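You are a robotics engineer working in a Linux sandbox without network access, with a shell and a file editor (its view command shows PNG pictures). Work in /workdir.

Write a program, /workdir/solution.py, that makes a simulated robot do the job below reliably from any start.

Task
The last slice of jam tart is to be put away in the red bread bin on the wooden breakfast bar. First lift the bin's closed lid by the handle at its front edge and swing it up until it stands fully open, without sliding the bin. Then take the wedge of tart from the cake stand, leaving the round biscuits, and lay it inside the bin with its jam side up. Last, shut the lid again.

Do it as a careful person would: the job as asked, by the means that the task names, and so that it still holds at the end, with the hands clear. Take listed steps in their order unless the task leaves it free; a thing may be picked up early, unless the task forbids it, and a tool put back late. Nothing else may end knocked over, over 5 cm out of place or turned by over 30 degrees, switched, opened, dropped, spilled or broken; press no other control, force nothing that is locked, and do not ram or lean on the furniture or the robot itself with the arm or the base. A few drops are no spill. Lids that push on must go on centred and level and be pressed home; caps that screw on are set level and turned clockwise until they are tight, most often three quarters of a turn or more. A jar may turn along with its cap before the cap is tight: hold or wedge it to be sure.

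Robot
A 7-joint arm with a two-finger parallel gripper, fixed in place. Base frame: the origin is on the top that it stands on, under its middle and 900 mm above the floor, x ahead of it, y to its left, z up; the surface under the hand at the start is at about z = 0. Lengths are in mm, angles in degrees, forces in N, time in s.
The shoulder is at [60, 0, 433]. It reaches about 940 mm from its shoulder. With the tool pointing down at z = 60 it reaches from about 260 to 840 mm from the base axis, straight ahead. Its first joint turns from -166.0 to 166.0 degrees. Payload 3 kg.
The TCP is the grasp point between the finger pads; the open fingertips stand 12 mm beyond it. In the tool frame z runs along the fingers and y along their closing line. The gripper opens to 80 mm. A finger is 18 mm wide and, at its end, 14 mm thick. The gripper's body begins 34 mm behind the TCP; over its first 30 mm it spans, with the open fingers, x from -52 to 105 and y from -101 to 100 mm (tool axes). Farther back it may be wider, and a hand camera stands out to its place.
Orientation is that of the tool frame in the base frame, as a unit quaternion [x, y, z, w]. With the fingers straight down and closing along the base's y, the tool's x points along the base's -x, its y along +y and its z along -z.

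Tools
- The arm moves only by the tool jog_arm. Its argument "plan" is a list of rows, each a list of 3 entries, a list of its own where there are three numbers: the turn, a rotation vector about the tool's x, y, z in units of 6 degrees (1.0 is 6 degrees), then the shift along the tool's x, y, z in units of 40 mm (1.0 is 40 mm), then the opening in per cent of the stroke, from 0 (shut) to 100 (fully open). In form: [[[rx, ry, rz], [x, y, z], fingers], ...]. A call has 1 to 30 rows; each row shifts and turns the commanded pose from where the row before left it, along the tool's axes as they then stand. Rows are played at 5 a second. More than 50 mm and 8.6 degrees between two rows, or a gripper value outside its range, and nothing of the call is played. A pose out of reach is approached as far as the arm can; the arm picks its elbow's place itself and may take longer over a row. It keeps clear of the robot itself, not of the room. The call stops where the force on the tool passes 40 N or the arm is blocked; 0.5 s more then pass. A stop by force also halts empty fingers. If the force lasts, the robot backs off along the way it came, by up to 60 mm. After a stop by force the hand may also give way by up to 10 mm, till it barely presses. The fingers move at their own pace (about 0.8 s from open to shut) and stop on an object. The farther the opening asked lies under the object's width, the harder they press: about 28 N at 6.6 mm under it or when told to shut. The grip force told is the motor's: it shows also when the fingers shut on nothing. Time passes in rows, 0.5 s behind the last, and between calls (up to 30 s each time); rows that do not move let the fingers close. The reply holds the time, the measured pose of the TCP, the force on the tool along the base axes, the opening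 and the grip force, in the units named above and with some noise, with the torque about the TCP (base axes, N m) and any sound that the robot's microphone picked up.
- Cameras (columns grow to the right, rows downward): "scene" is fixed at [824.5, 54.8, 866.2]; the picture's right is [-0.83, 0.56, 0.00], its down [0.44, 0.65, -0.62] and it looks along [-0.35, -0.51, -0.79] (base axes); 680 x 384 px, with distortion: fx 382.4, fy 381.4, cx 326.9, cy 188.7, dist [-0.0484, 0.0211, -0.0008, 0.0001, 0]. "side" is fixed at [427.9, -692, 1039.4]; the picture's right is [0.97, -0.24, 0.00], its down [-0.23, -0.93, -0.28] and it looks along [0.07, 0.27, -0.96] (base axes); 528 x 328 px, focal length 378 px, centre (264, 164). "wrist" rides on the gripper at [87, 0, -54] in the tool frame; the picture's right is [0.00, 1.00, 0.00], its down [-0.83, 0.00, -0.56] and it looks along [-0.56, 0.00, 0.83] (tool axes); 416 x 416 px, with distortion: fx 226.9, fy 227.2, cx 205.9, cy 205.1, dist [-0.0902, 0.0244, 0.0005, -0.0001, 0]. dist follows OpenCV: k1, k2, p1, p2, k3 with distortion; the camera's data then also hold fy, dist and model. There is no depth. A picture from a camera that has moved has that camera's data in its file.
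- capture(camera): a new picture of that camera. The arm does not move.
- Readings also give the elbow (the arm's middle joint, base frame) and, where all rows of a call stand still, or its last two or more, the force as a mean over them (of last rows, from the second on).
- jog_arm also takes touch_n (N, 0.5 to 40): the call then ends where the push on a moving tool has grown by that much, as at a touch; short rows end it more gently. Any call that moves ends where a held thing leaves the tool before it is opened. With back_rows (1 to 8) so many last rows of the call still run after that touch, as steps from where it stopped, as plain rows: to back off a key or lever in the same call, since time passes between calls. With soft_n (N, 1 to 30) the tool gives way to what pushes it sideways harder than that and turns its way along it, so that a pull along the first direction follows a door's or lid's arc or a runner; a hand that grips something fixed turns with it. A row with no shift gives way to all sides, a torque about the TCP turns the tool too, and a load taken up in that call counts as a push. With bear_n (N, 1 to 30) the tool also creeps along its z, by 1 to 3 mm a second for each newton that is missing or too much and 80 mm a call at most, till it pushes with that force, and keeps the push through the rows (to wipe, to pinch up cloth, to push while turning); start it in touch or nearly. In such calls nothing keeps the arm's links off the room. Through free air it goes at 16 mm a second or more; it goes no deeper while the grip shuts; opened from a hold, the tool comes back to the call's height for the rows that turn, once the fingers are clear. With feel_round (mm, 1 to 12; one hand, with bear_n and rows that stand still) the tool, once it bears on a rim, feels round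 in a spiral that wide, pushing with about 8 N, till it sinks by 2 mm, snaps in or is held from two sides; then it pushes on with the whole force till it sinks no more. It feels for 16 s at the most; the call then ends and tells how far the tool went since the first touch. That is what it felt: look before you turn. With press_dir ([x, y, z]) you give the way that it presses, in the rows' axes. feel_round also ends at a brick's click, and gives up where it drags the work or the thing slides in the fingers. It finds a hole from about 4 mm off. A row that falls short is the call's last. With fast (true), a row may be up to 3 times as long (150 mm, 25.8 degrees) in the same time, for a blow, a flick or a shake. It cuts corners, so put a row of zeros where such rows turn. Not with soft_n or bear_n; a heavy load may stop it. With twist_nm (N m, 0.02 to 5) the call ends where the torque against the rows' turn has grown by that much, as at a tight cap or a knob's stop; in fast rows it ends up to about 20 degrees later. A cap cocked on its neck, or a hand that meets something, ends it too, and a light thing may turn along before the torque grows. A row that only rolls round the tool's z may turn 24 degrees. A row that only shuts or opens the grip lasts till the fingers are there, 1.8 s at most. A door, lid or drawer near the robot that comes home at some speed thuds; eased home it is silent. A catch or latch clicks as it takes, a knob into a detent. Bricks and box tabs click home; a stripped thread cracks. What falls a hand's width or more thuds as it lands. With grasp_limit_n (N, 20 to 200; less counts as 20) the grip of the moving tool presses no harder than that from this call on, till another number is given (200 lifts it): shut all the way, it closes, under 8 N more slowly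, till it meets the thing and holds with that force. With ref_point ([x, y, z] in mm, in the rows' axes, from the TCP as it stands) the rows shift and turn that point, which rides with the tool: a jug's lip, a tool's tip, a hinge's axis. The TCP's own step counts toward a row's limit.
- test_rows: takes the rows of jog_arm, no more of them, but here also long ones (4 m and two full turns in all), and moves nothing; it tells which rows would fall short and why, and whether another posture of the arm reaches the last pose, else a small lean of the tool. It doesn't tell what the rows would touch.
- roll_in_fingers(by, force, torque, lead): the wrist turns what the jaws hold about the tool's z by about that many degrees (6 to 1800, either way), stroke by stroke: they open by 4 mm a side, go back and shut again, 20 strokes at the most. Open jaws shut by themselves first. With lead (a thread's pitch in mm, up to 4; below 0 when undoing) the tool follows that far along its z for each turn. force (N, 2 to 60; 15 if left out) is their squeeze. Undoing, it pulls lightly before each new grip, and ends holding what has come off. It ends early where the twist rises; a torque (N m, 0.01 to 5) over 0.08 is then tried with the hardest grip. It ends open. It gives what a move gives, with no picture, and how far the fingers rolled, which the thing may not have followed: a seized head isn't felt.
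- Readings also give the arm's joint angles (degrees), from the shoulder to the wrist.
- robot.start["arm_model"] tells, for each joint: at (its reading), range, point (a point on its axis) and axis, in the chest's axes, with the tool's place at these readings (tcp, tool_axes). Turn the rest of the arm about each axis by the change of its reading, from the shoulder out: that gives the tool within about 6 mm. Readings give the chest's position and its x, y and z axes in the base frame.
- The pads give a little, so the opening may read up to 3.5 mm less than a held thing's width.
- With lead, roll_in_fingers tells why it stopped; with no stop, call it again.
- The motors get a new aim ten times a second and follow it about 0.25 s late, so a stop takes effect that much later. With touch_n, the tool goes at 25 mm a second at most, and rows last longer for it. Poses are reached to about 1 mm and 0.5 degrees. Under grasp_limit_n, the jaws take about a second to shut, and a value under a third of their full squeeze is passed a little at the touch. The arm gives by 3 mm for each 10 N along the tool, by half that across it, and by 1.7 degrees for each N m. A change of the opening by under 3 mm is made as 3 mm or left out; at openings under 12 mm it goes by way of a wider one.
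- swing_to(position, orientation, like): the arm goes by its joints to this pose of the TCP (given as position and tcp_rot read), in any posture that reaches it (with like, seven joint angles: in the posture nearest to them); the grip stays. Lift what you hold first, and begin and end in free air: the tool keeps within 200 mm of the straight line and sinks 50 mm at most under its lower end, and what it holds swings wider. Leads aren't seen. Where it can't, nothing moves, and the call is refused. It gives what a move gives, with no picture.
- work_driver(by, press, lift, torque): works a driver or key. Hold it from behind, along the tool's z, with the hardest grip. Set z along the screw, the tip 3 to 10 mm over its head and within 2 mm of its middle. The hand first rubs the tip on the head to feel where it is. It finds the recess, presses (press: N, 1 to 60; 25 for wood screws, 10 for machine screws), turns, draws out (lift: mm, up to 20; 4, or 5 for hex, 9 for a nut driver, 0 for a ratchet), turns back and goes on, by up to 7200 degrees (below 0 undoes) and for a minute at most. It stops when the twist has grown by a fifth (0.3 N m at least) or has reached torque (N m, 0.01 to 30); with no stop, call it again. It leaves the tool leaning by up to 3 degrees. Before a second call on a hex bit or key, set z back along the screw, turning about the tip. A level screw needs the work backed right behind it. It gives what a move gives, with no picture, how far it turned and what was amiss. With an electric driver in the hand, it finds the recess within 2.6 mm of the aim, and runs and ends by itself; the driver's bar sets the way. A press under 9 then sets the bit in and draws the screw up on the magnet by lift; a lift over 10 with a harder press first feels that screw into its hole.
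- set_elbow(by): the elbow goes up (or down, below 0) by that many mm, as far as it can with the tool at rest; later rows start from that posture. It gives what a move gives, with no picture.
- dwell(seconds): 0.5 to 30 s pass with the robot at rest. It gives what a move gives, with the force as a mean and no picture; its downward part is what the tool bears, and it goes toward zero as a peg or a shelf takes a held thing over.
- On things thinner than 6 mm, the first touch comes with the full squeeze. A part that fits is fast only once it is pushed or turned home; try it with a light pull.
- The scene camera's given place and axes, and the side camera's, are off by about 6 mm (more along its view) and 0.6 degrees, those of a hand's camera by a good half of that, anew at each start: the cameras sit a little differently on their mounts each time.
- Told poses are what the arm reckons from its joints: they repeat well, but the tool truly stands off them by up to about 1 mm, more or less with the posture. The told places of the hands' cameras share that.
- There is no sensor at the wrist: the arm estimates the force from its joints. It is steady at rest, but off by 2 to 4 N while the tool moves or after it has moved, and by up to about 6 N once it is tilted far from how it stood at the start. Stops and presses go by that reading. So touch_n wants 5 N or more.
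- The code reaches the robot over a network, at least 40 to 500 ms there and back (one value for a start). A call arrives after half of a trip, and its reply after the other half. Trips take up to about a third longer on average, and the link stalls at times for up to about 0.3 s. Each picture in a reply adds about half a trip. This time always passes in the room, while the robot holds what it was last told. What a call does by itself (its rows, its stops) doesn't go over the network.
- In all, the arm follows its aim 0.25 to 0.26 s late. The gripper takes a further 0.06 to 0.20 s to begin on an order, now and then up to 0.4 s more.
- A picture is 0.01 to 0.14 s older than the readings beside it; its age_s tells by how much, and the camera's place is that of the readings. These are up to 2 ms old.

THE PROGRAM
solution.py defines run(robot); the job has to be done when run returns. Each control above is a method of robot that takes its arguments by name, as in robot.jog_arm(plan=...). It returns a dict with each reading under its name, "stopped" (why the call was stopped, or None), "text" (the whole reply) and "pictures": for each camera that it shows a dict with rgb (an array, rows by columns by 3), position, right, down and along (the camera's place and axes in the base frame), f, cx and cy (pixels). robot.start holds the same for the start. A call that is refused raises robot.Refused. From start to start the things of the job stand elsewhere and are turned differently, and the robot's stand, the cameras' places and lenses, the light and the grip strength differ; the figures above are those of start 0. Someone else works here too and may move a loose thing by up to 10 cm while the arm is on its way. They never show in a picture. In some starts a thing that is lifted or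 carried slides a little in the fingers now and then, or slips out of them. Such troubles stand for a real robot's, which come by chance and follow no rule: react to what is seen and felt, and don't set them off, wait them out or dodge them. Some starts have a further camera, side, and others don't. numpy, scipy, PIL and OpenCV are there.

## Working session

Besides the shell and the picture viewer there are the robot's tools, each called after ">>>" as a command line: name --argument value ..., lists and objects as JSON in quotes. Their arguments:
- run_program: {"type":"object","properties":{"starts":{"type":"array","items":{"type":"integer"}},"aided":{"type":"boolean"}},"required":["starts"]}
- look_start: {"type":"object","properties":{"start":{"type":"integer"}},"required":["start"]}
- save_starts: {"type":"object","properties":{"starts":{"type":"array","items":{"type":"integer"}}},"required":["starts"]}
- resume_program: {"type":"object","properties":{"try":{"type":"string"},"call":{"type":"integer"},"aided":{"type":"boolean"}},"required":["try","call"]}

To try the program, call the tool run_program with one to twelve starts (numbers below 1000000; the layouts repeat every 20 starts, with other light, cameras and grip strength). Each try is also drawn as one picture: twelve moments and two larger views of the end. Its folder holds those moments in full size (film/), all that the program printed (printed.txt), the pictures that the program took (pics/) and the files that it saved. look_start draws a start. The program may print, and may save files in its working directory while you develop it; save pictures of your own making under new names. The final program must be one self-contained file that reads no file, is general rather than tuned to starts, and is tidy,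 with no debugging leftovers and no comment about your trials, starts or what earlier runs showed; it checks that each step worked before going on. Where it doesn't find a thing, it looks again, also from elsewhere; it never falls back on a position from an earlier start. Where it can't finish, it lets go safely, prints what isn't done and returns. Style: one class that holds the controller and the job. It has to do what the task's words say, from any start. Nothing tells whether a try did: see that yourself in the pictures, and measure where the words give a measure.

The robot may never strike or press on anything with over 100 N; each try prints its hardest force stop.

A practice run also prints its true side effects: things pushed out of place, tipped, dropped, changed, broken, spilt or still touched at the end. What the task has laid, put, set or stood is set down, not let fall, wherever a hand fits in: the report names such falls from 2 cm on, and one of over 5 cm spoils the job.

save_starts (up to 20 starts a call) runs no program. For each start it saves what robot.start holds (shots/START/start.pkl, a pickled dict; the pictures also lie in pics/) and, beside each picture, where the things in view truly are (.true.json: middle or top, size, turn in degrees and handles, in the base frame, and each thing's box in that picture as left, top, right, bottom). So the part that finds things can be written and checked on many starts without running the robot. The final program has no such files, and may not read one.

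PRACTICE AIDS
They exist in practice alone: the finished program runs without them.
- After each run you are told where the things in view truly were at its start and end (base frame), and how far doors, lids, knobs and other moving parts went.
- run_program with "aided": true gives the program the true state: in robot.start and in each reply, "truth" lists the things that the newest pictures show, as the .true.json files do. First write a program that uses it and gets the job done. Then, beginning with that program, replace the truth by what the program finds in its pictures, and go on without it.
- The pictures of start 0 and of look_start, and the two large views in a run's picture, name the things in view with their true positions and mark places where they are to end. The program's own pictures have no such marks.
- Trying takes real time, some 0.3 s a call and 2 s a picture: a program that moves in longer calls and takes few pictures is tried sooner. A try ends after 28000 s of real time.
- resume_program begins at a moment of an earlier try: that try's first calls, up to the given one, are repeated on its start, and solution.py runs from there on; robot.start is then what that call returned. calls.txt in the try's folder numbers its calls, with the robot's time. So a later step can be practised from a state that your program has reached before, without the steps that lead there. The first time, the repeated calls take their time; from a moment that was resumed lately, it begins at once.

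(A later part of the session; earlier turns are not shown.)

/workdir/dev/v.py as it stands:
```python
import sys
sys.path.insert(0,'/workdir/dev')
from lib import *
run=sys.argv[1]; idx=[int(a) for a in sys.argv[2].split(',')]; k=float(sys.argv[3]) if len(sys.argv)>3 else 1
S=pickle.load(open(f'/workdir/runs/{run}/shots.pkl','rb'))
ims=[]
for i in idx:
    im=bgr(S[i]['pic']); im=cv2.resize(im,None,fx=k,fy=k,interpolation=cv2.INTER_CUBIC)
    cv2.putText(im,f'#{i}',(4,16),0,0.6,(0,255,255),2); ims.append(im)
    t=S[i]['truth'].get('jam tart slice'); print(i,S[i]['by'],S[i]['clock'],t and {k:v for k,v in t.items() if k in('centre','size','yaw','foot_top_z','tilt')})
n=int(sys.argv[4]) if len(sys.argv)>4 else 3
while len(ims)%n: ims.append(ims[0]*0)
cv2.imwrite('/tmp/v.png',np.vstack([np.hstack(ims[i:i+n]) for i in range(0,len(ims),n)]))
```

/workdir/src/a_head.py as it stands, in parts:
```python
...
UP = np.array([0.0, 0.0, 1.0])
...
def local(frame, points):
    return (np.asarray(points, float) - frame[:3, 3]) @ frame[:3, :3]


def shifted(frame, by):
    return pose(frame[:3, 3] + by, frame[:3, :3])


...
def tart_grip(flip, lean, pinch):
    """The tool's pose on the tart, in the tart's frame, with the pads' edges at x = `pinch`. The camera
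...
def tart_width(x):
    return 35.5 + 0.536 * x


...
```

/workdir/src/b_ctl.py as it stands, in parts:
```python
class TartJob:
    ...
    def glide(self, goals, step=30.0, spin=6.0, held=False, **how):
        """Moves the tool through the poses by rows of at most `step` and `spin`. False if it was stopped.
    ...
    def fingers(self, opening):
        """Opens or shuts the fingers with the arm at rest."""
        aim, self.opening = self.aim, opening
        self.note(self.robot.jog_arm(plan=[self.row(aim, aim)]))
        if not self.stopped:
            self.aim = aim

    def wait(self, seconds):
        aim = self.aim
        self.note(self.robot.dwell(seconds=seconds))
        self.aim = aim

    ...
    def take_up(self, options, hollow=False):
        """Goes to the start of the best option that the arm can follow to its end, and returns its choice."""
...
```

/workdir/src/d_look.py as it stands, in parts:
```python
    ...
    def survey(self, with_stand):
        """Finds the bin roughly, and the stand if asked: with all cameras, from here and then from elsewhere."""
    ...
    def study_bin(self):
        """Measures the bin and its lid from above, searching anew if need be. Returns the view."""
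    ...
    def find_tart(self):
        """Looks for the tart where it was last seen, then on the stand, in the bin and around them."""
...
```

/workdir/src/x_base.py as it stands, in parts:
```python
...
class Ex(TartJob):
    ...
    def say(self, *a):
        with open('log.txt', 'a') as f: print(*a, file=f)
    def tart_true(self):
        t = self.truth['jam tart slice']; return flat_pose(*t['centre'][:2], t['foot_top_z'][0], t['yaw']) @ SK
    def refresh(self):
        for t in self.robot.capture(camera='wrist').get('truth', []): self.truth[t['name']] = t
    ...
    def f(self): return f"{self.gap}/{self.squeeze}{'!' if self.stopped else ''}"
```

```bash
cd /workdir && python3 dev/summ.py 041 | cut -c1-170
```

```text
== 041_start132  maxF 9.1 holds 2 grip 1.0 12 [110. 105. 285. 120.   1.] grip 1.0 12 [110. 105. 285. 120.   1.]
   55 #9 tart True sh 0.84 up d [-24.9 -17.    0.   -0.1] err [ 0.1 -0.2 -0.5 -0. ]
   55 reach False
   84 pinch True n3 max 16.8 end 1.30
== 041_start133  maxF 10.3 holds 2 grip 1.0 12 [105. 105. 285. 120.   0.]
   69 pinch True n1 max 1.4 end 1.08
   70 #12 held -8 9.2 m 0.8 41.0/1.3 tilt 9 slid [-0.9 -0.2  2.7 -0.5]
   76 #13 held -8 9.2 m 0.79 41.0/1.2 tilt 10 slid [-0.5  0.   2.3 -0.5]
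   85 #14 held -8 9.2 m 0.8 41.0/0.9 tilt 10 slid [-0.3 -0.8  2.3 -0.1]
   90 #15 held -8 9.2 m 0.83 41.0/1.0 tilt 10 slid [-0.8 -0.4  2.6 -0.2]
== 041_start134  maxF 7.8 holds 2 grip 1.0 12 [ 73.  85. 285. 120.   1.] grip 1.0 12 [ 73.  85. 285. 120.   1.] grip 1.0 12 [ 73.  85. 285. 120.   1.]
   55 #9 tart True sh 0.92 up d [-26.5 -15.1   0.    0.1] err [ 0.2  0.8 -0.5 -0.1]
   55 reach False
   79 pinch True n1 max 1.1 end 0.82
   81 #15 held -12 13.5 m 0.77 41.1/0.9 tilt 12 slid [-0.1 -0.3  3.5 -0. ]
   105 pinch True n1 max 1.3 end 0.90
== 041_start135 Not done: lay the tart in the bin, shut the lid (the tart is nowhere to be seen). maxF 4.4 holds 1 grip -1.0 -12 [-98.  85. 285. 120.   1.]
   68 pinch True n1 max 1.9 end 1.00
   80 LOST at [408.  339.5 135.5]
   91 #13 tart False
   97 #14 tart False
   105 #15 tart False
   109 #16 tart False
   114 #17 tart False
   120 #18 tart False
   125 #19 tart False
   130 #20 tart False
   136 #21 tart False
   140 #22 tart False
   144 #23 tart False
== 041_start136  maxF 6.7 holds 2 grip 1.0 12 [ 78.  85. 285. 120.   1.]
   71 pinch True n3 max 8.9 end 1.18
== 041_start137  maxF 7.4 holds 2 grip 1.0 12 [ 80.  85. 285. 120.   1.] grip 1.0 12 [ 78.  85. 285. 120.   1.] grip 1.0 12 [  6.  85. 245.  56.   0.]
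   67 pinch True n1 max 1.5 end 1.12
   79 LOST at [474.3 373.3 139.8]
   83 LOST at [474.4 373.3 139.8]
   88 #13 tart False
   97 #14 tart True sh 0.91 up d [ 251.3 -122.7   80.   -45.8] err [-0.5 -1.  -0.5 -0.1]
   121 pinch True n1 max 2.2 end 1.82
   137 LOST at [378.8 510.4  82.4]
   146 #21 tart True sh 0.8 up d [ 7.6  6.2  0.  -6. ] err [-1.   0.3 -0.5 -0.3]
   154 measured True [237.4  48.   20. ] head 174 up [0. 0.] true tilt 0 err [-1.3 -0.  -0.5 -0.5]
   172 pinch True n1 max 2.0 end 1.76
== 041_start138  maxF 6.2 holds 2 grip 1.0 12 [ 84.  85. 285. 120.   1.]
   76 pinch True n3 max 1.4 end 1.04
   78 #12 held 4 2.6 m 0.48 40.1/1.0 tilt 1 slid [-2.1  0.2 -3.  -0.3]
   84 #13 held 4 2.8 m 0.46 40.1/0.8 tilt 0 slid [-2.2  0.6 -3.   0.2]
   90 #14 held -8 9.2 m 0.6 40.1/1.1 tilt 1 slid [-2.2 -0.1 -2.9  0.2]
== 041_start139  maxF 9.2 holds 2 grip 1.0 12 [110. 105. 285. 120.   1.] grip 1.0 12 [109. 105. 285. 120.   1.] grip 1.0 12 [ 55. 105. 290.  56.   0.]
   71 pinch True n3 max 1.3 end 1.12
   77 LOST at [ 260.8 -714.7  139.1]
   115 pinch True n3 max 1.8 end 1.12
   122 heard
   127 LOST at [ 120.1 -552.8  135.3]
   136 #18 tart True sh 0.9 up d [ -3.9 -52.8 -20.  -11.5] err [ 1.4  0.1 -0.5 -0.2]
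   143 measured True [302.4 264.4   0. ] head 155 up [0. 0.] true tilt 0 err [ 0.   0.1 -0.5 -0.1]
   165 pinch True n3 max 2.0 end 1.26
== 041_start140  maxF 8.4 holds 2 grip 1.0 12 [ 87.  85. 285. 120.   1.] grip 1.0 12 [ 86.  85. 285. 120.   1.]
   93 pinch False n6 max 11.8 end 0.52
   129 pinch True n3 max 1.9 end 1.34
   131 #17 held 0 0.0 m 0.34 38.2/1.5 tilt 1 slid [ 1.4 -1.3 -5.1  0.1]
   136 #18 held -8 8.7 m 0.38 38.2/1.3 tilt 1 slid [ 2.  -1.1 -5.2  0.6]
   141 #19 held -8 9.2 m 0.55 38.2/1.0 tilt 1 slid [ 1.7 -1.8 -4.3 -0.1]
   146 #20 held 4 2.7 m 0.46 38.2/1.8 tilt 1 slid [ 1.9 -1.7 -4.6 -0.2]
== 041_start141  maxF 6.9 holds 2 grip 1.0 12 [ 82.  85. 285. 120.   1.] grip 1.0 12 [ 82.  85. 285. 120.   1.] grip 1.0 12 [  4.  85. 245.  56.   0.]
   55 #9 tart True sh 0.89 up d [-26.1 -15.8   0.   -0. ] err [ 0.7 -0.8 -0.5  0.4]
   55 reach False
   87 pinch True n3 max 2.0 end 1.62
   108 LOST at [519.9 546.6  58.1]
   112 LOST at [520.  546.6  58.1]
   118 #18 tart True sh 0.79 up d [-159.8  -36.8  -10.    -8.2] err [-2.1  3.   7.5 -4.3]
   128 measured True [241.7  39.7  12.6] head 176 up [13.2 -0. ] true tilt 13 err [1.6 0.4 0.1 0.1]
   156 pinch True n3 max 3.7 end 1.14
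== 041_start143  maxF 7.9 holds 2 grip -1.0 -12 [-89.  85. 285. 120.   1.]
   67 pinch True n1 max 1.5 end 1.36
   84 #15 held -4 4.7 m 0.81 40.3/1.9 tilt 0 slid [ 0.1 -0.5 -0.6  0.3]
== 041_start145  maxF 7.1 holds 2 grip -1.0 -12 [-99.  85. 285. 120.   1.]
   74 pinch True n1 max 9.9 end 1.08
   77 #12 held -4 4.7 m 0.86 41.0/0.7 tilt 1 slid [ 0.2 -0.2 -2.2 -0.4]
   85 #13 held -4 4.1 m 0.81 41.0/0.7 tilt 1 slid [-0.5 -0.7 -1.8 -0.4]
   90 #14 held -4 4.7 m 0.81 41.0/1.2 tilt 1 slid [-0.7 -0.2 -2.  -0.1]
   95 #15 held -4 4.3 m 0.84 41.0/1.3 tilt 1 slid [-1.1 -0.8 -1.8 -0.1]
```

```bash
cd /workdir && grep -v '  lid ' runs/041_start140/log.txt | sed -n '8,40p' | cut -c1-520; for s in 132 136 145; do grep pinch runs/041_start$s/log.txt; done;  grep pinch runs/039_start12[189]/log.txt runs/040_start142/log.txt | cut -d: -f2
```

```text
43 #6 bin True lid 78.0 d [-3.9  1.6 -1.6] err [-1.7  0.7  0.   0.1] 78.0
50 #7 tart True sh 0.97 up d  err [-0.9  1.8 -0.5 -0.2]
56 grip 1.0 12 [ 87.  85. 285. 120.   1.]
56 #8 tart True sh 0.97 up d [ 0.9 -1.4  0.  -0.2] err [-0.1  0.4 -0.5 -0.4]
58 #9 tart True sh 0.98 up d [ 0.1  0.2  0.  -0. ] err [ 0.   0.6 -0.5 -0.4]
60 #10 tart True sh 0.95 up d [-0.7 -0.2  0.   0.2] err [-0.7  0.5 -0.5 -0.2]
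63    stop: stopped in row 10: the force on the tool changed b F [-0.8  1.2  9.8]
65    stop: stopped in row 4: the force on the tool changed by F [0.8 0.8 9.3]
66 #11 held 0 0.0 m 0.75 49.0/0.0 tilt 0 slid [-0.7  0.5 -0.5 -0.2]
66 reach True
67    stop: stopped in row 1: the held thing left the tool; th F [ 1.5 -1.6  0.6]
76    stop: stopped in row 1: the held thing left the tool; th F [ 1.6 -1.7  0.6]
85    stop: stopped in row 1: the held thing left the tool; th F [ 1.5 -1.7  0.5]
93 pinch False W 40.6 asked 43.0 hand [ 5.5 -0.3 20. ] [40.6] 33.5/11.0 40.6/0.6 40.6/0.6 40.6/0.1 40.6/0.8 40.6/0.5 [44.3] 44.5/0.1 [39.7] 39.3/0.1 39.6/0.5 39.6/0.9 39.6/0.8 39.6/1.3 39.6/0.5 [43.3] 43.6/0.1 [39.1] 32.6/11.8 39.3/1.1 39.3/0.9 39.3/0.1 39.3/0.8 39.3/0.7 [43.0] 43.2/0.1
99 #12 tart True sh 0.8 up d [-1.9  3.4  0.   1.3] err [ 0.6  2.2 -0.5  1.1]
104 grip 1.0 12 [ 86.  85. 285. 120.   1.]
104 #13 tart True sh 0.68 up d [ 1.3 -1.4  0.   0.1] err [ 1.9  0.9 -0.5  1.2]
108 #14 tart True sh 0.74 up d [ 0.5  0.   0.  -0.1] err [ 2.4  0.9 -0.5  1.2]
109 #15 tart True sh 0.78 up d [ 0.5 -0.2  0.  -0.1] err [ 3.   0.7 -0.5  1.1]
112 #16 held 0 0.0 m 0.74 48.9/0.0 tilt 0 slid [ 3.   0.7 -0.5  1.1]
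112 reach True
129 pinch True W 41.2 asked 37.9 hand [ 5.7 -0.2 15.1] [41.2] 41.0/0.3 41.0/0.0 41.0/0.4 41.0/0.2 41.0/0.4 41.0/0.2 [44.7] 45.0/0.0 [39.9] 38.2/1.6 38.2/1.3 38.2/1.7 38.2/1.9 38.2/1.0 38.2/0.8
131 #17 held 0 0.0 m 0.34 38.2/1.5 tilt 1 slid [ 1.4 -1.3 -5.1  0.1]
136 #18 held -8 8.7 m 0.38 38.2/1.3 tilt 1 slid [ 2.  -1.1 -5.2  0.6]
141 #19 held -8 9.2 m 0.55 38.2/1.0 tilt 1 slid [ 1.7 -1.8 -4.3 -0.1]
146 #20 held 4 2.7 m 0.46 38.2/1.8 tilt 1 slid [ 1.9 -1.7 -4.6 -0.2]
159 #21 tart True sh 0.75 up d [0.6 3.2 0.  0.2] err [ 1.1  1.8 -0.5  1.1]
164 hold (1, 54, 48, 12, 0)
164 #22 bin True lid 78.0 d [-0.2  0.9  0. ] err [-1.8  1.6  0.   0.1] 78.0
166 #23 bin True lid 78.0 d [ 0.5 -0.2  0. ] err [-1.3  1.4  0.   0.2] 78.0
188    stop: stopped in row 13: the force on the tool changed b F [ 1.  -2.5  1.1]
190    stop: stopped in row 3: the force on the tool changed by F [ 0.9 -2.1  1.7]
194 #24 bin True lid 0.2 d [ 1.1 -0.6  0.4] err [-0.3  0.8  0.   0.5] -0.0
84 pinch True W 40.7 asked 39.0 hand [ 3.3 -0.2 13.9] [40.7] 38.0/16.8 40.9/0.5 40.9/0.6 40.9/0.6 40.9/0.7 40.9/1.1 [44.6] 44.9/0.1 [40.0] 39.3/1.4 39.3/1.1 39.3/1.4 39.3/1.5 39.3/1.4 39.3/1.1
71 pinch True W 40.9 asked 40.3 hand [ 3.4  0.5 14.1] [40.9] 35.8/8.9 41.1/0.7 41.1/1.2 41.1/0.7 41.1/0.7 41.1/0.2 [44.8] 45.1/0.0 [40.2] 41.0/1.1 40.6/1.1 40.6/1.2 40.6/1.2 40.6/1.0 40.6/1.4
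74 pinch True W 40.8 asked 40.7 hand [ 5.4  0.1 14.9] [40.8] 40.0/9.9 40.8/7.6 41.0/0.9 41.0/1.4 41.0/1.4 41.0/0.7 41.0/1.0
87 pinch True W 40.6 asked 40.6 hand [ 3.7 -0.4 13.8] [40.6] 39.7/11.0 39.0/20.5 41.0/1.4 40.9/0.8 40.9/1.2 40.9/0.8 40.9/1.1
149 pinch True W 40.3 asked 40.3 hand [ 3.3 -0.3 16.1] [40.3] 36.8/15.9 40.6/1.2 40.6/1.1 40.6/1.1 40.6/0.9 40.6/0.9
71 pinch True W 40.4 asked 39.1 hand [ 3.5  0.6 14.9] [40.4] 37.7/2.9 39.1/32.8 40.5/0.3 40.5/1.3 40.5/0.6 40.5/0.4 40.5/0.9 [44.2] 44.2/0.1 [39.7] 39.4/1.1 39.4/1.0 39.4/1.4 39.4/0.8 39.4/1.1 39.4/0.5
103 pinch True W 40.7 asked 39.7 hand [ 5.3  0.2 14.7] [40.7] 35.4/11.1 41.1/1.3 41.1/1.0 41.1/0.0 41.1/0.9 41.1/0.4 [44.8] 45.0/0.1 [40.0] 40.8/1.7 40.6/0.7 40.6/0.4 40.6/0.5 40.6/1.3 40.6/0.8 [44.3] 44.5/0.1 [39.4] 40.6/2.4 40.0/1.7 40.0/1.7 40.0/0.8 40.0/1.5 40.0/1.0
162 pinch True W 40.4 asked 40.5 hand [ 5.  -0.3 15.3] [40.4] 41.1/1.8 40.8/0.5 40.8/1.4 40.8/0.4 40.8/1.0 40.8/0.9
101 pinch True W 40.5 asked 37.8 hand [ 0.7  0.5 16.2] [40.5] 41.7/0.6 40.8/0.7 40.8/0.3 40.8/0.1 40.8/0.8 40.8/0.4 [44.5] 44.9/0.0 [39.5] 33.0/12.1 39.3/1.0 39.3/0.7 39.3/0.3 39.3/0.7 39.3/0.8 [43.0] 43.4/0.1 [38.8] 38.1/2.1 38.1/1.2 38.1/1.6 38.1/1.4 38.1/1.7 38.1/1.5
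172 pinch True W 40.6 asked 39.1 hand [ 2.9  1.5 16.1] [40.6] 38.8/1.4 41.7/0.0 33.8/10.5 40.3/0.4 40.1/0.6 40.1/0.2 40.1/0.7 40.1/0.9 [43.8] 44.2/0.1 [39.7] 39.8/1.6 39.4/1.4 39.4/0.4 39.4/1.1 39.4/1.0 39.4/0.7
```

```bash
cd /workdir && for f in x1 x2 x3 x4 r1 r2 x_base; do echo "--- $f"; cat src/$f.py; done; cat dev/gaphead.py | head -30; for d in runs/02[1-7]_*; do echo "== $d"; tail -n 8 $d/log.txt | cut -c1-330; done
```

```text
--- x1
def run(robot):
    j = Ex(robot); j.arrive()
    r = robot.test_rows(plan=[[[0,0,0],[0,0,0],60]]); j.say(sorted(r), r['text'][:200])
    r = robot.capture(camera='wrist'); j.say(sorted(r), sorted(r['pictures']['wrist']))
    r = robot.jog_arm(plan=[[[0,0,0],[0,0,0],j.opening/0.8]]); j.say(r['text'])
    j.say('W', j.W)
    j.fingers(j.W - 3); out = [f'{j.clock}:' + j.f()]
    for i in range(40):
        j.note(robot.jog_arm(plan=[[[0,0,0],[0,0,0.005*(-1)**i],j.opening/0.8]])); out.append(j.f())
    j.say(*out, j.clock)
    j.fingers(j.W + 7); j.glide([shifted(j.tool, 40 * UP)])
--- x2
import pickle
def run(robot):
    j = Ex(robot); j.arrive()
    j.say('W', j.W, 'gap', j.gap)
    def tick(i, d, o=None, **k):
        return robot.jog_arm(plan=[[[0,0,0],[0,0,-d/40*(-1)**i],(o or j.opening)/0.8]], touch_n=40, **k)
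    for d in (0.2, 0.5, 1, 2):
        ts = [tick(i, d)['clock'] for i in range(4)]; j.say(d, np.diff(ts).round(2).tolist())
    j.seat()
    j.say('W', j.W)
    shots = []
    for s in (3, 6.2):
        j.opening = j.W - s; out = []
        j.note(tick(0, 0.5)); t0 = j.clock; out.append(j.f())
        for i in range(28):
            r = robot.capture(camera='wrist'); p = r['pictures']['wrist']
            shots.append((s, r['taken'], t0, p['age_s'], p['rgb'][240:340]))
        j.wait(0.5); out.append(f'{j.clock - t0:.1f}:' + j.f())
        j.say('s', s, 'asked', round(j.opening, 1), *out)
    pickle.dump(shots, open('tr.pkl', 'wb'))
    j.fingers(j.W + 7); j.glide([shifted(j.tool, 40 * UP)])
--- x3
def run(robot):
    j = Ex.__new__(Ex); j.robot = robot; j.opening = 39.7
    j.note(robot.jog_arm(plan=[[[0,0,0],[0,0,0],39.7/0.8]]))
    def st():
        t = j.truth.get('jam tart slice', {})
        return f"{j.clock:.0f}:{j.f()}" + (f" {local(j.tool, t['centre'])} tilt {t.get('tilt')}" if t else '')
    j.refresh(); j.say(st(), j.tool[:3, 3])
    T = j.tart_true()
    home = pose(j.tool[:3, 3] + 45 * UP, turn(T[:3, 1], 0) @ j.tool[:3, :3])
    j.glide([shifted(j.tool, 15 * UP), home], step=8, spin=3)
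    j.refresh(); j.say(st(), j.stopped)
    for i in range(12):
        j.glide([shifted(home, turn(UP, 90 * i) @ (30, 0, 0)), home], step=8); txt = j.stopped
        j.refresh(); j.say(st(), txt and txt[:50], 'thud' in j.reply['text'])
        if j.squeeze < 0.3 and txt: break
--- x4
def run(robot):
    j = Ex(robot); j.arrive()
    for k in range(24):
        s = (1.2, 2.0, 2.8)[k // 8]; way = ('direct', 'step')[k % 2]
        j.seat(); out = []
        if way == 'step':
            j.fingers(j.W - s + 3.2); out.append(j.f() + ' >')
        j.fingers(j.W - s); out.append(j.f())
        for i in range(4):
            j.fingers(j.opening); out.append(j.f())
        j.say(s, way[0], round(j.opening, 1), *out)
        j.fingers(j.W + 7); j.wait(1)
    j.glide([shifted(j.tool, 40 * UP)])
--- r1
def run(robot):
    job = resumed(robot, '020_start7')
    job.fingers(50); job.glide([shifted(job.tool, 40 * UP)])
    try: job.put_tart(); job.move_lid(0.0)
    finally: pickle.dump(job.shots, open('shots.pkl', 'wb'))
--- r2
def run(robot):
    job = resumed(robot, '033_start19'); job.opening = 75; job.jam_up = False
    def st(tag):
        job.look(); t = job.truth['jam tart slice']
        job.say(f'#{len(job.shots)-1}', tag, f'{job.gap}/{job.squeeze}', 'tilt', t['tilt'], 'z', t['foot_top_z'], 'in tool', local(job.tool, t['centre']), 'F', job.force)
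    try:
        for k in range(3):
            job.find_tart()
            c = job.take_up(job.turn_options(job.tart), hollow=True)
            if c is None:
                job.move_tart(job.turning_places()); job.find_tart(); c = job.take_up(job.turn_options(job.tart), hollow=True)
            grip, way = c
            taken = job.take_tart(grip, TURN_PINCH); st('pinched')
            path = job.tart @ turn_path(taken, way)
            for a, b in ((1, 3), (3, 5), (5, 8), (8, 11), (11, 13)):
                job.glide(path[a:b], step=5, spin=5); st(f'at {b-1}')
            job.fingers(75); st('open'); job.glide([backed(job.tool, 70)], step=10); st('back')
    finally: pickle.dump(job.shots, open('shots.pkl', 'wb'))
--- x_base


np.set_printoptions(precision=1, suppress=True, linewidth=200)
SK = flat_pose(0, 1.55, 0, -1.9)
class Ex(TartJob):
    truth = {}
    def note(self, reply):
        super().note(reply); self.clock = reply.get('clock', 0); self.reply = reply
        for t in reply.get('truth', []): self.truth[t['name']] = t
    def say(self, *a):
        with open('log.txt', 'a') as f: print(*a, file=f)
    def tart_true(self):
        t = self.truth['jam tart slice']; return flat_pose(*t['centre'][:2], t['foot_top_z'][0], t['yaw']) @ SK
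    def refresh(self):
        for t in self.robot.capture(camera='wrist').get('truth', []): self.truth[t['name']] = t
    def arrive(self, lean=0, pinch=13, flip=1):
        self.survey(with_stand=True); self.find_tart(); self.refresh()
        g = tart_grip(flip, lean, pinch); T = self.tart_true()
        self.take_up([(1, 0, [shifted(T @ g, 90 * UP), T @ g])])
        self.seat(lean, pinch, flip, (50, 25, 0))
    def seat(self, lean=0, pinch=13, flip=1, heights=(0,)):
        g = tart_grip(flip, lean, pinch); self.opening = tart_width(pinch) + 7
        for h in heights:
            self.refresh(); T = self.tart_true(); T[2, 3] = 100
            self.glide([shifted(T @ g, h * UP)], step=12)
        self.W = tart_width(pinch + local(T, self.tool[:3, 3])[0] - g[0, 3])
    def f(self): return f"{self.gap}/{self.squeeze}{'!' if self.stopped else ''}"
import numpy as np
def px(im):
    g=im[283:297].astype(float).mean(0).mean(1)
    # outer edges of the dark pads (white finger -> dark pad)
    d=np.diff(g)
    def pk(a,lo,hi):
        i=lo+np.argmax(a[lo:hi]); w=np.maximum(a[i-1:i+2],0); return i+(w[2]-w[0])/w.sum()
    return pk(d,262,312)-pk(-d,108,158)
def tools(robot):
    def f(l): return f"{l['finger_gap']}/{l['finger_force']}{'!' if l['stopped'] else ''}"
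    def g(*o,dz=0.0,**k): return f(robot.jog_arm(plan=[[[0,0,0],[0,0,dz/40],x/0.8] for x in o],**k))
    def d(): return f(robot.dwell(seconds=0.5))
    def c(n): return ' '.join(f"{(px(robot.capture(camera='wrist')['pictures']['wrist']['rgb'])-K0)/K1:.1f}" for i in range(n))
    return f,g,d,c
K0,K1=45.08,2.66
== runs/021_start26
finger_force: 0.0
joint angles: [-71.3, 55.1, -0.1, 81.5, 0.6, 43.2, 3.0]
elbow: [158.0, -290.0, 545.9]
joints allow a turn about the tool's z of: [130.0, -240.0]
chest position: [-0.1, 0.1, 432.8]
chest axes: [[1.0, 0.0, 0.0001], [0.0, 1.0, -0.0001], [-0.0001, 0.0001, 1.0]]
W 42.770594684391384
15.0:39.1/1.5! 39.1/1.2 39.1/1.9 39.1/1.9 39.1/1.6 39.1/1.6 39.1/1.6 39.1/2.1 39.1/1.8 39.1/2.0 39.1/2.0 39.1/2.5 39.1/1.7 39.1/1.5 39.1/2.2 39.1/1.3 39.1/1.6 39.1/2.1 39.1/1.2 39.1/1.7 39.1/1.4 39.1/1.7 39.1/2.0 39.1/1.7 39.1/1.7 39.1/1.9 39.1/2.3 39.1/1.7 39.1/1.4 39.1/1.4 39.1/1.6 39.1/1.6 39.1/2.0 39.1/2.0 39.1/1.6 39.1/2.2 
== runs/021_start6
finger_force: 0.1
joint angles: [-48.2, 61.0, -30.0, 79.9, 35.5, 48.7, -14.1]
elbow: [237.1, -258.9, 523.9]
joints allow a turn about the tool's z of: [140.0, -230.0]
chest position: [-0.1, -0.0, 433.0]
chest axes: [[1.0, 0.0, 0.0], [0.0, 1.0, 0.0], [0.0, 0.0, 1.0]]
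W 42.10195618883261
20.1:39.8/1.5 39.6/1.9 39.6/1.2 39.6/1.0 39.6/1.3 39.6/0.9 39.6/1.6 39.6/1.6 39.6/1.7 39.6/1.3 39.6/2.0 39.6/1.8 39.6/1.5 39.6/1.3 39.6/1.3 39.6/1.8 39.6/1.6 39.6/1.6 39.6/1.1 39.6/1.5 39.6/1.6 39.6/1.3 39.6/1.5 39.6/1.7 39.6/0.6 39.6/1.8 39.6/1.4 39.6/1.0 39.6/1.8 39.6/2.0 39.6/1.6 39.6/1.9 39.6/1.4 39.6/1.7 39.6/1.1 39.6/1.6 3
== runs/022_start2
touch [0.8, 0.7, 0.8]
elbow [0.9, 0.8, 0.8]
elbow1 [0.8, 0.9, 0.8]
swing [0.7, 0.8, 0.7]
fast [0.7, 0.8, 0.7]
twist [0.7, 0.8, 0.7]
s 3 asked 22.3 1.2:21.9/0.1 1.9:21.9/0.0 2.7:21.9/0.1 3.4:21.9/0.0 4.2:21.9/0.0 4.9:21.9/0.1 5.7:21.9/0.0 6.4:21.9/0.1 7.2:21.9/0.0 7.9:21.9/0.1 8.7:21.9/0.0 9.4:21.9/0.1 10.2:21.9/0.1 10.9:21.9/0.0 11.6:21.9/0.0 12.4:21.9/0.0 13.1:21.9/0.0 13.9:21.9/0.1 14.6:21.9/0.1 15.4:21.9/0.1 16.1:21.9/0.1 16.9:21.9/0.1 17.6:21.9/0.1 18.4:
s 6.2 asked 19.1 1.2:19.0/0.2 2.0:19.0/0.1 2.7:19.0/0.2 3.5:19.0/0.0 4.2:19.0/0.0 4.9:19.0/0.1 5.7:19.0/0.0 6.4:19.0/0.0 7.2:19.0/0.1 7.9:19.0/0.1 8.7:19.0/0.0 9.4:19.0/0.1 10.2:19.0/0.0 10.9:19.0/0.1 11.7:19.0/0.0 12.4:19.0/0.0 13.2:19.0/0.1 13.9:19.0/0.0 14.6:19.0/0.0 15.4:19.0/0.2 16.1:19.0/0.1 16.9:19.0/0.1 17.6:19.0/0.1 18.
== runs/023_start18
W 42.627834455810316 gap 48.8
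0.2 [0.8, 0.8, 0.7]
0.5 [0.7, 0.8, 0.8]
1 [0.8, 0.8, 0.7]
2 [0.7, 0.8, 0.8]
W 42.28323763028962
s 3 asked 39.3 40.1/1.8 3.8:39.7/1.7
s 6.2 asked 36.1 32.5/13.4! 3.8:36.3/1.2
== runs/024_start7
103:39.9/0.7 [-3.2  1.9  7.7] None False
106:39.6/0.2! [ 3.8  4.1 25.5] stopped in row 11: the held thing left the tool; t False
109:39.6/0.2 [ 3.1  3.6 25.3] None False
112:39.6/0.0 [ 4.   4.1 26.3] None False
115:39.6/0.1 [ 2.4  4.3 25.6] None False
118:39.6/0.0 [ 3.7  3.6 24.9] None False
121:39.6/0.0 [ 2.7  3.7 25.9] None False
124:39.6/0.0 [ 2.7  3.3 25.6] None False
== runs/025_start7
94:39.9/0.9 [-4.6  0.8  7.6] tilt 38 None False
97:39.9/0.9 [-3.9  1.   7.2] tilt 38 None False
100:39.9/0.7 [-4.6  1.8  7.6] tilt 38 None False
102:39.9/0.8 [-4.1  1.8  7.4] tilt 38 None False
104:39.9/0.9 [-4.3  1.8  7.8] tilt 38 None False
107:39.9/0.8 [-3.9  1.3  7.2] tilt 38 None False
109:39.9/1.2 [-4.6  1.5  6.9] tilt 38 None False
112:39.9/1.3 [-4.8  1.6  7.1] tilt 38 None False
== runs/026_start7
78:39.9/0.9 [-3.4  2.   7.4] tilt 0 [643.1 313.7 134.5]
80:39.9/1.4 [-3.   1.4  7.3] tilt 1 None
82:39.9/0.7 [-3.1  1.2  8.5] tilt 2 None False
85:39.9/1.2 [-2.8  1.8  8.5] tilt 2 None False
87:39.9/1.2 [-3.1  1.3  8.1] tilt 2 None False
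90:39.9/1.3 [-3.1  2.   8.7] tilt 2 None False
91:39.6/0.0! [ 2.5  7.3 71.6] tilt 0 stopped in row 4: the held thing left the tool; th False
== runs/027_start26
2.8 d 39.8 39.3/1.9! 39.3/1.8 39.3/2.0 39.3/1.9 39.3/1.9
2.8 s 39.5 42.2/0.1 > 39.7/1.8! 39.7/1.7 39.7/1.5 39.7/1.0 39.7/1.6
2.8 d 39.6 39.1/1.4! 39.1/1.5 39.1/1.5 39.1/2.1 39.1/1.9
2.8 s 39.6 43.0/0.1 > 39.1/1.8! 39.1/2.1 39.1/1.3 39.1/1.7 39.1/1.8
2.8 d 39.6 39.3/1.1! 39.3/2.0 39.3/1.8 39.3/1.7 39.3/1.8
2.8 s 39.7 43.3/0.0 > 33.4/13.5! 40.1/0.0 39.9/0.1 39.9/1.0 39.9/0.7
2.8 d 39.9 38.2/2.1 41.2/0.0 41.2/0.0 41.2/0.0 41.2/0.0
2.8 s 39.4 43.0/0.0 > 39.3/1.0 39.3/0.6 39.3/0.8 39.3/0.5 39.3/0.2
== runs/027_start46
2.8 d 39.6 39.2/2.3 38.9/1.5! 38.9/1.4 38.9/1.3 38.9/1.6
2.8 s 39.6 42.8/0.0 > 38.9/1.7! 38.9/1.2 38.9/1.4 38.9/1.6 38.9/1.3
2.8 d 39.6 38.5/1.9! 38.5/1.6 38.5/1.4 38.5/1.2 38.5/1.8
2.8 s 39.6 42.5/0.1 > 39.8/0.9 39.8/0.7! 39.8/1.4 39.8/1.2 39.8/1.0
2.8 d 39.6 37.3/3.2! 39.8/0.8 39.8/1.1 39.8/0.6 39.8/1.3
2.8 s 39.6 42.7/0.1 > 39.1/1.4! 39.1/1.7 39.1/1.2 39.1/2.2 39.1/1.3
2.8 d 39.7 39.1/1.1! 39.1/1.3 39.1/0.9 39.1/1.1 39.1/1.5
2.8 s 39.7 43.0/0.0 > 38.9/1.4! 38.7/1.7 38.7/2.0 38.7/1.7 38.7/1.4
```

```bash
cd /workdir && cat runs/027_start26/log.txt | cut -c1-100 | head -16; cat runs/027_start46/log.txt | cut -c1-100 | head -16; cat dev/exp12.py | tail -30; cd dev; python3 v.py 041_start140 9,11,14,16 2 2
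```

```text
1.2 d 41.3 41.2/0.7! 41.2/0.4 41.2/0.9 41.2/0.9 41.2/0.6
1.2 s 40.9 44.1/0.1 > 39.9/2.1! 39.9/1.4 39.9/1.7 39.9/1.9 39.9/1.7
1.2 d 41.4 39.9/2.0 39.9/2.2 39.9/1.2 39.9/1.6 39.9/1.3
1.2 s 41.1 44.1/0.1 > 41.2/0.5! 41.2/0.5 41.2/0.8 41.2/1.5 41.2/0.7
1.2 d 41.2 41.2/0.0 41.2/0.2 41.4/0.0 41.4/0.6 41.4/0.8
1.2 s 41.3 44.1/0.0 > 39.7/1.9! 39.7/1.9 39.7/1.8 39.7/1.1 39.7/1.5
1.2 d 41.3 39.7/2.8 42.4/0.0 42.4/0.1 42.4/0.0 42.4/0.1
1.2 s 41.0 44.3/0.1 > 39.5/2.1 39.5/1.4 39.5/1.5 39.5/1.5 39.5/1.6
2.0 d 40.4 39.3/2.3! 39.3/1.6 39.3/1.5 39.3/1.4 39.3/1.7
2.0 s 40.4 43.3/0.1 > 39.3/1.7! 39.3/1.9 39.3/2.2 39.3/1.4 39.3/1.5
2.0 d 40.5 40.3/0.6! 40.5/1.3 40.3/1.0 40.3/1.6 40.3/1.1
2.0 s 40.5 43.5/0.0 > 39.5/2.0! 39.5/1.4 39.5/1.4 39.5/1.4 39.5/1.6
2.0 d 40.5 39.5/2.2! 39.3/1.6 39.5/1.2 39.3/1.8 39.3/1.6
2.0 s 40.5 43.3/0.0 > 40.5/1.3! 40.5/1.5 40.5/0.8 40.5/0.7 40.5/1.6
2.0 d 40.5 39.7/2.1! 39.7/1.5 39.7/1.9 39.7/1.9 39.7/1.4
2.0 s 40.6 43.7/0.1 > 39.7/1.9! 39.7/1.2 39.7/1.3 39.7/1.4 39.7/1.6
1.2 d 41.0 41.2/1.2 41.0/0.8 41.0/0.3 41.0/0.3 41.0/0.5
1.2 s 41.5 45.2/0.1 > 41.4/1.2! 41.4/1.1 41.2/0.8 41.4/1.1 41.4/1.3
1.2 d 41.4 41.6/0.8 41.8/1.2 41.8/0.7 41.6/1.1 41.8/0.8
1.2 s 41.2 44.6/0.1 > 40.0/3.1 39.4/0.8 39.4/1.3 39.4/0.7 39.4/0.9
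1.2 d 41.4 41.8/0.7 41.8/1.0 41.8/0.9 41.8/1.1 41.8/1.1
1.2 s 41.1 44.6/0.0 > 41.0/0.7! 40.9/1.1 41.0/0.7 40.9/1.1 40.9/0.6
1.2 d 41.1 41.0/0.9 41.0/0.6 41.0/0.3 41.0/0.5 41.0/0.6
1.2 s 41.3 44.3/0.0 > 41.4/1.1 41.4/0.9 41.4/0.3 41.4/0.4 41.4/1.0
2.0 d 40.9 40.3/1.6! 40.9/0.8 40.9/0.7 40.9/0.5 40.9/0.6
2.0 s 40.4 43.9/0.1 > 40.1/1.1! 40.1/1.0 40.1/0.7 40.1/1.4 40.1/1.0
2.0 d 40.6 40.3/1.2! 40.3/1.2 40.5/1.0 40.5/1.1 40.3/1.1
2.0 s 40.5 43.6/0.1 > 40.7/0.5! 40.7/1.3 40.9/1.4 40.9/1.1 40.9/0.9
2.0 d 40.2 40.0/0.5! 40.0/1.5 40.0/1.1 40.0/1.6 40.0/0.6
2.0 s 40.1 43.0/0.1 > 40.3/1.6! 40.3/1.0 40.3/1.0 40.3/1.3 40.3/0.8
2.0 d 40.5 40.7/1.3 40.5/0.5! 40.7/0.9 40.7/1.0 40.5/1.3
2.0 s 40.5 43.6/0.2 > 40.9/0.8 40.9/0.9 40.9/0.8 40.9/0.6 40.9/0.4
def frame(z,x):
    z=z/np.linalg.norm(z); x=x-z*(x@z); x/=np.linalg.norm(x); return np.c_[x,np.cross(z,x),z]
def run(robot):
    import io,contextlib
    j=J(robot)
    def go(*a,**k):
        with contextlib.redirect_stdout(io.StringIO()): j.go(*a,**k)
    def f(l): return f"{l['finger_gap']}/{l['finger_force']}{'!' if l['stopped'] else ''}"
    def tart(l): return [t for t in l['truth'] if t['name'].startswith('jam')][0]
    def tt(l):
        R=Rot.from_quat(l['tcp_rot']).as_matrix(); t=tart(l)
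        return f"{R.T@(np.array(t['centre'])-l['position'])} tilt {t['tilt']}"
    def g(o,n=1,sh=(0,0,0)):
        j.last=robot.jog_arm(plan=[[[0,0,0],[x/40 for x in sh],o/0.8]]*n); j.sync(); return f(j.last)
    def d(t=0.5): j.last=robot.dwell(seconds=t); return f(j.last)
    rng=np.random.default_rng(int(robot.start['pictures']['wrist']['f']*10+robot.start['pictures']['wrist']['cx']*1000))
    off=6; s=rng.choice([3.5,4.25,5,5.75])
    t=tart(robot.start); c=np.array(t['centre']); y=np.radians(t['yaw']); a=np.array([np.cos(y),np.sin(y),0])
    R=frame(-Z,-a); go([(c+Z*250,R)]); go([(c+Z*120,R)],grip=52/0.8)
    j.last=dict(j.last,truth=robot.capture(camera='wrist')['truth'])
    t=tart(j.last); c=np.array(t['centre']); y=np.radians(t['yaw']); a=np.array([np.cos(y),np.sin(y),0]); R=frame(-Z,-a)
    p=c+a*off; p[2]=113
    go([(p+Z*30,R)]); go([(p,R)],step=10); 
    W=46.5+0.536*(off-11.5); o=W-s
    print(f'off {off} s {s} W {W:.1f} o {o:.1f}',tt(j.last)); print(g(o),d(),d(),d())
    for i in range(4):
        r=g(o,2,(0,0,-2)); print('  ',r,tt(j.last),end=';')
    print(d(3),tt(j.last))
    if j.last['finger_force']>0.5: g(o,4,(0,0,3.5))
    g(52); g(52,3,(0,0,-25))
9 reach_tart 58.4 {'centre': [382.0, -660.0, 109.0], 'size': [108.0, 57.0, 17.0], 'yaw': -117.0, 'tilt': 0, 'foot_top_z': [100.0, 117.0]}
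11 see_held 65.7 {'centre': [382.0, -660.0, 109.0], 'size': [108.0, 57.0, 17.0], 'yaw': -117.0, 'tilt': 0, 'foot_top_z': [100.0, 117.0]}
14 reach_tart 107.5 {'centre': [385.0, -658.0, 109.0], 'size': [108.0, 57.0, 17.0], 'yaw': -117.0, 'tilt': 0, 'foot_top_z': [100.0, 117.0]}
16 see_held 112.4 {'centre': [385.0, -658.0, 109.0], 'size': [108.0, 57.0, 17.0], 'yaw': -117.0, 'tilt': 0, 'foot_top_z': [100.0, 117.0]}
```

View /tmp/v.png

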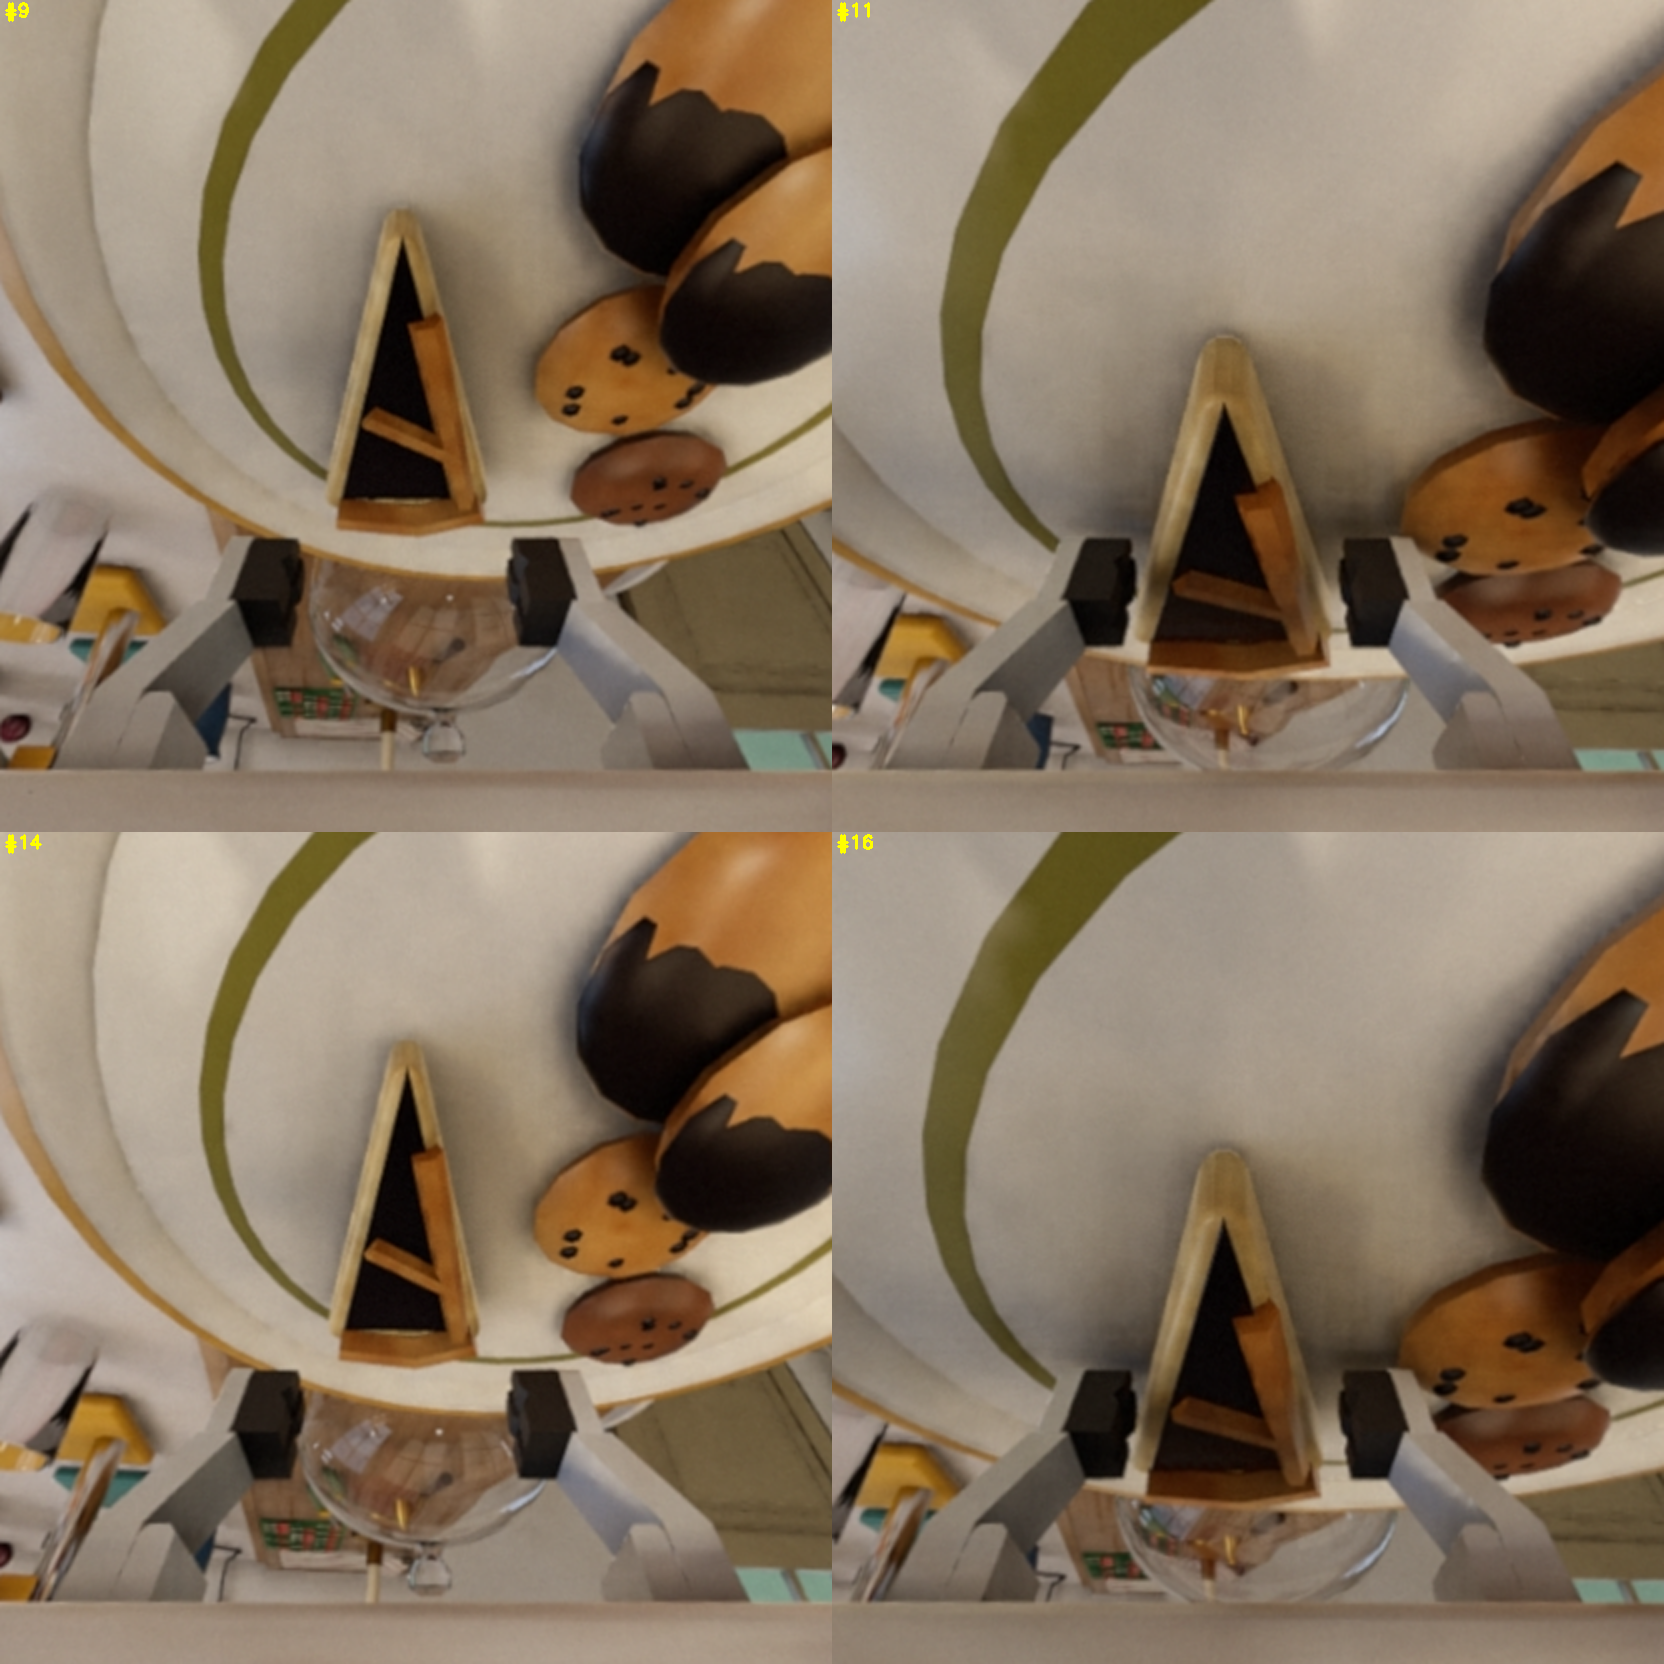

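```bash
cd /workdir && cat > src/x5.py <<'E'
def run(robot):
    j = Ex(robot); j.survey(with_stand=True); j.study_bin(); j.find_tart(); j.refresh()
    lean = 12
    g = tart_grip(1, lean, 13); T = j.tart_true()
    j.take_up([(1, 0, [shifted(T @ g, 90 * UP), T @ g])])
    def st():
        j.refresh(); t = j.truth['jam tart slice']; return f"{local(j.tart_true(), j.tool[:3, 3])} t{t['tilt']}"
    for k, s in enumerate((1.5, 1.5, 2.5, 2.5, 3.5, 3.5)):
        g = tart_grip(1, (12, 0)[k % 2], 13)
        j.refresh(); T = j.tart_true(); T[2, 3] = 100
        j.glide([shifted(T @ g, 23 * UP)], step=12); j.fingers(tart_width(13) - s); out = [j.f()]
        j.wait(0.5); out.append(j.f()); j.opening = j.gap - 0.3 if 0 else j.opening
        for h in (16, 13, 10, 5, 0.5):
            j.glide([shifted(T @ g, h * UP)], step=1.5); out.append(j.f() + f'z{j.force[2]:.0f}')
        j.wait(0.5); out.append(j.f()); out.append(st())
        j.glide([shifted(j.tool, 8 * UP)], step=4); out.append(j.f()); out.append(st())
        j.glide([shifted(j.tool, -8 * UP)], step=4)
        j.say(s, (12, 0)[k % 2], round(j.opening, 1), *out)
        j.fingers(52); j.glide([shifted(j.tool, 30 * UP)])
E
cat src/a_head.py src/a2_see.py src/b_ctl.py src/c_plan.py src/d_look.py src/e_job.py src/x_base.py src/x5.py > solution.py
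```

```text
(no output)
```

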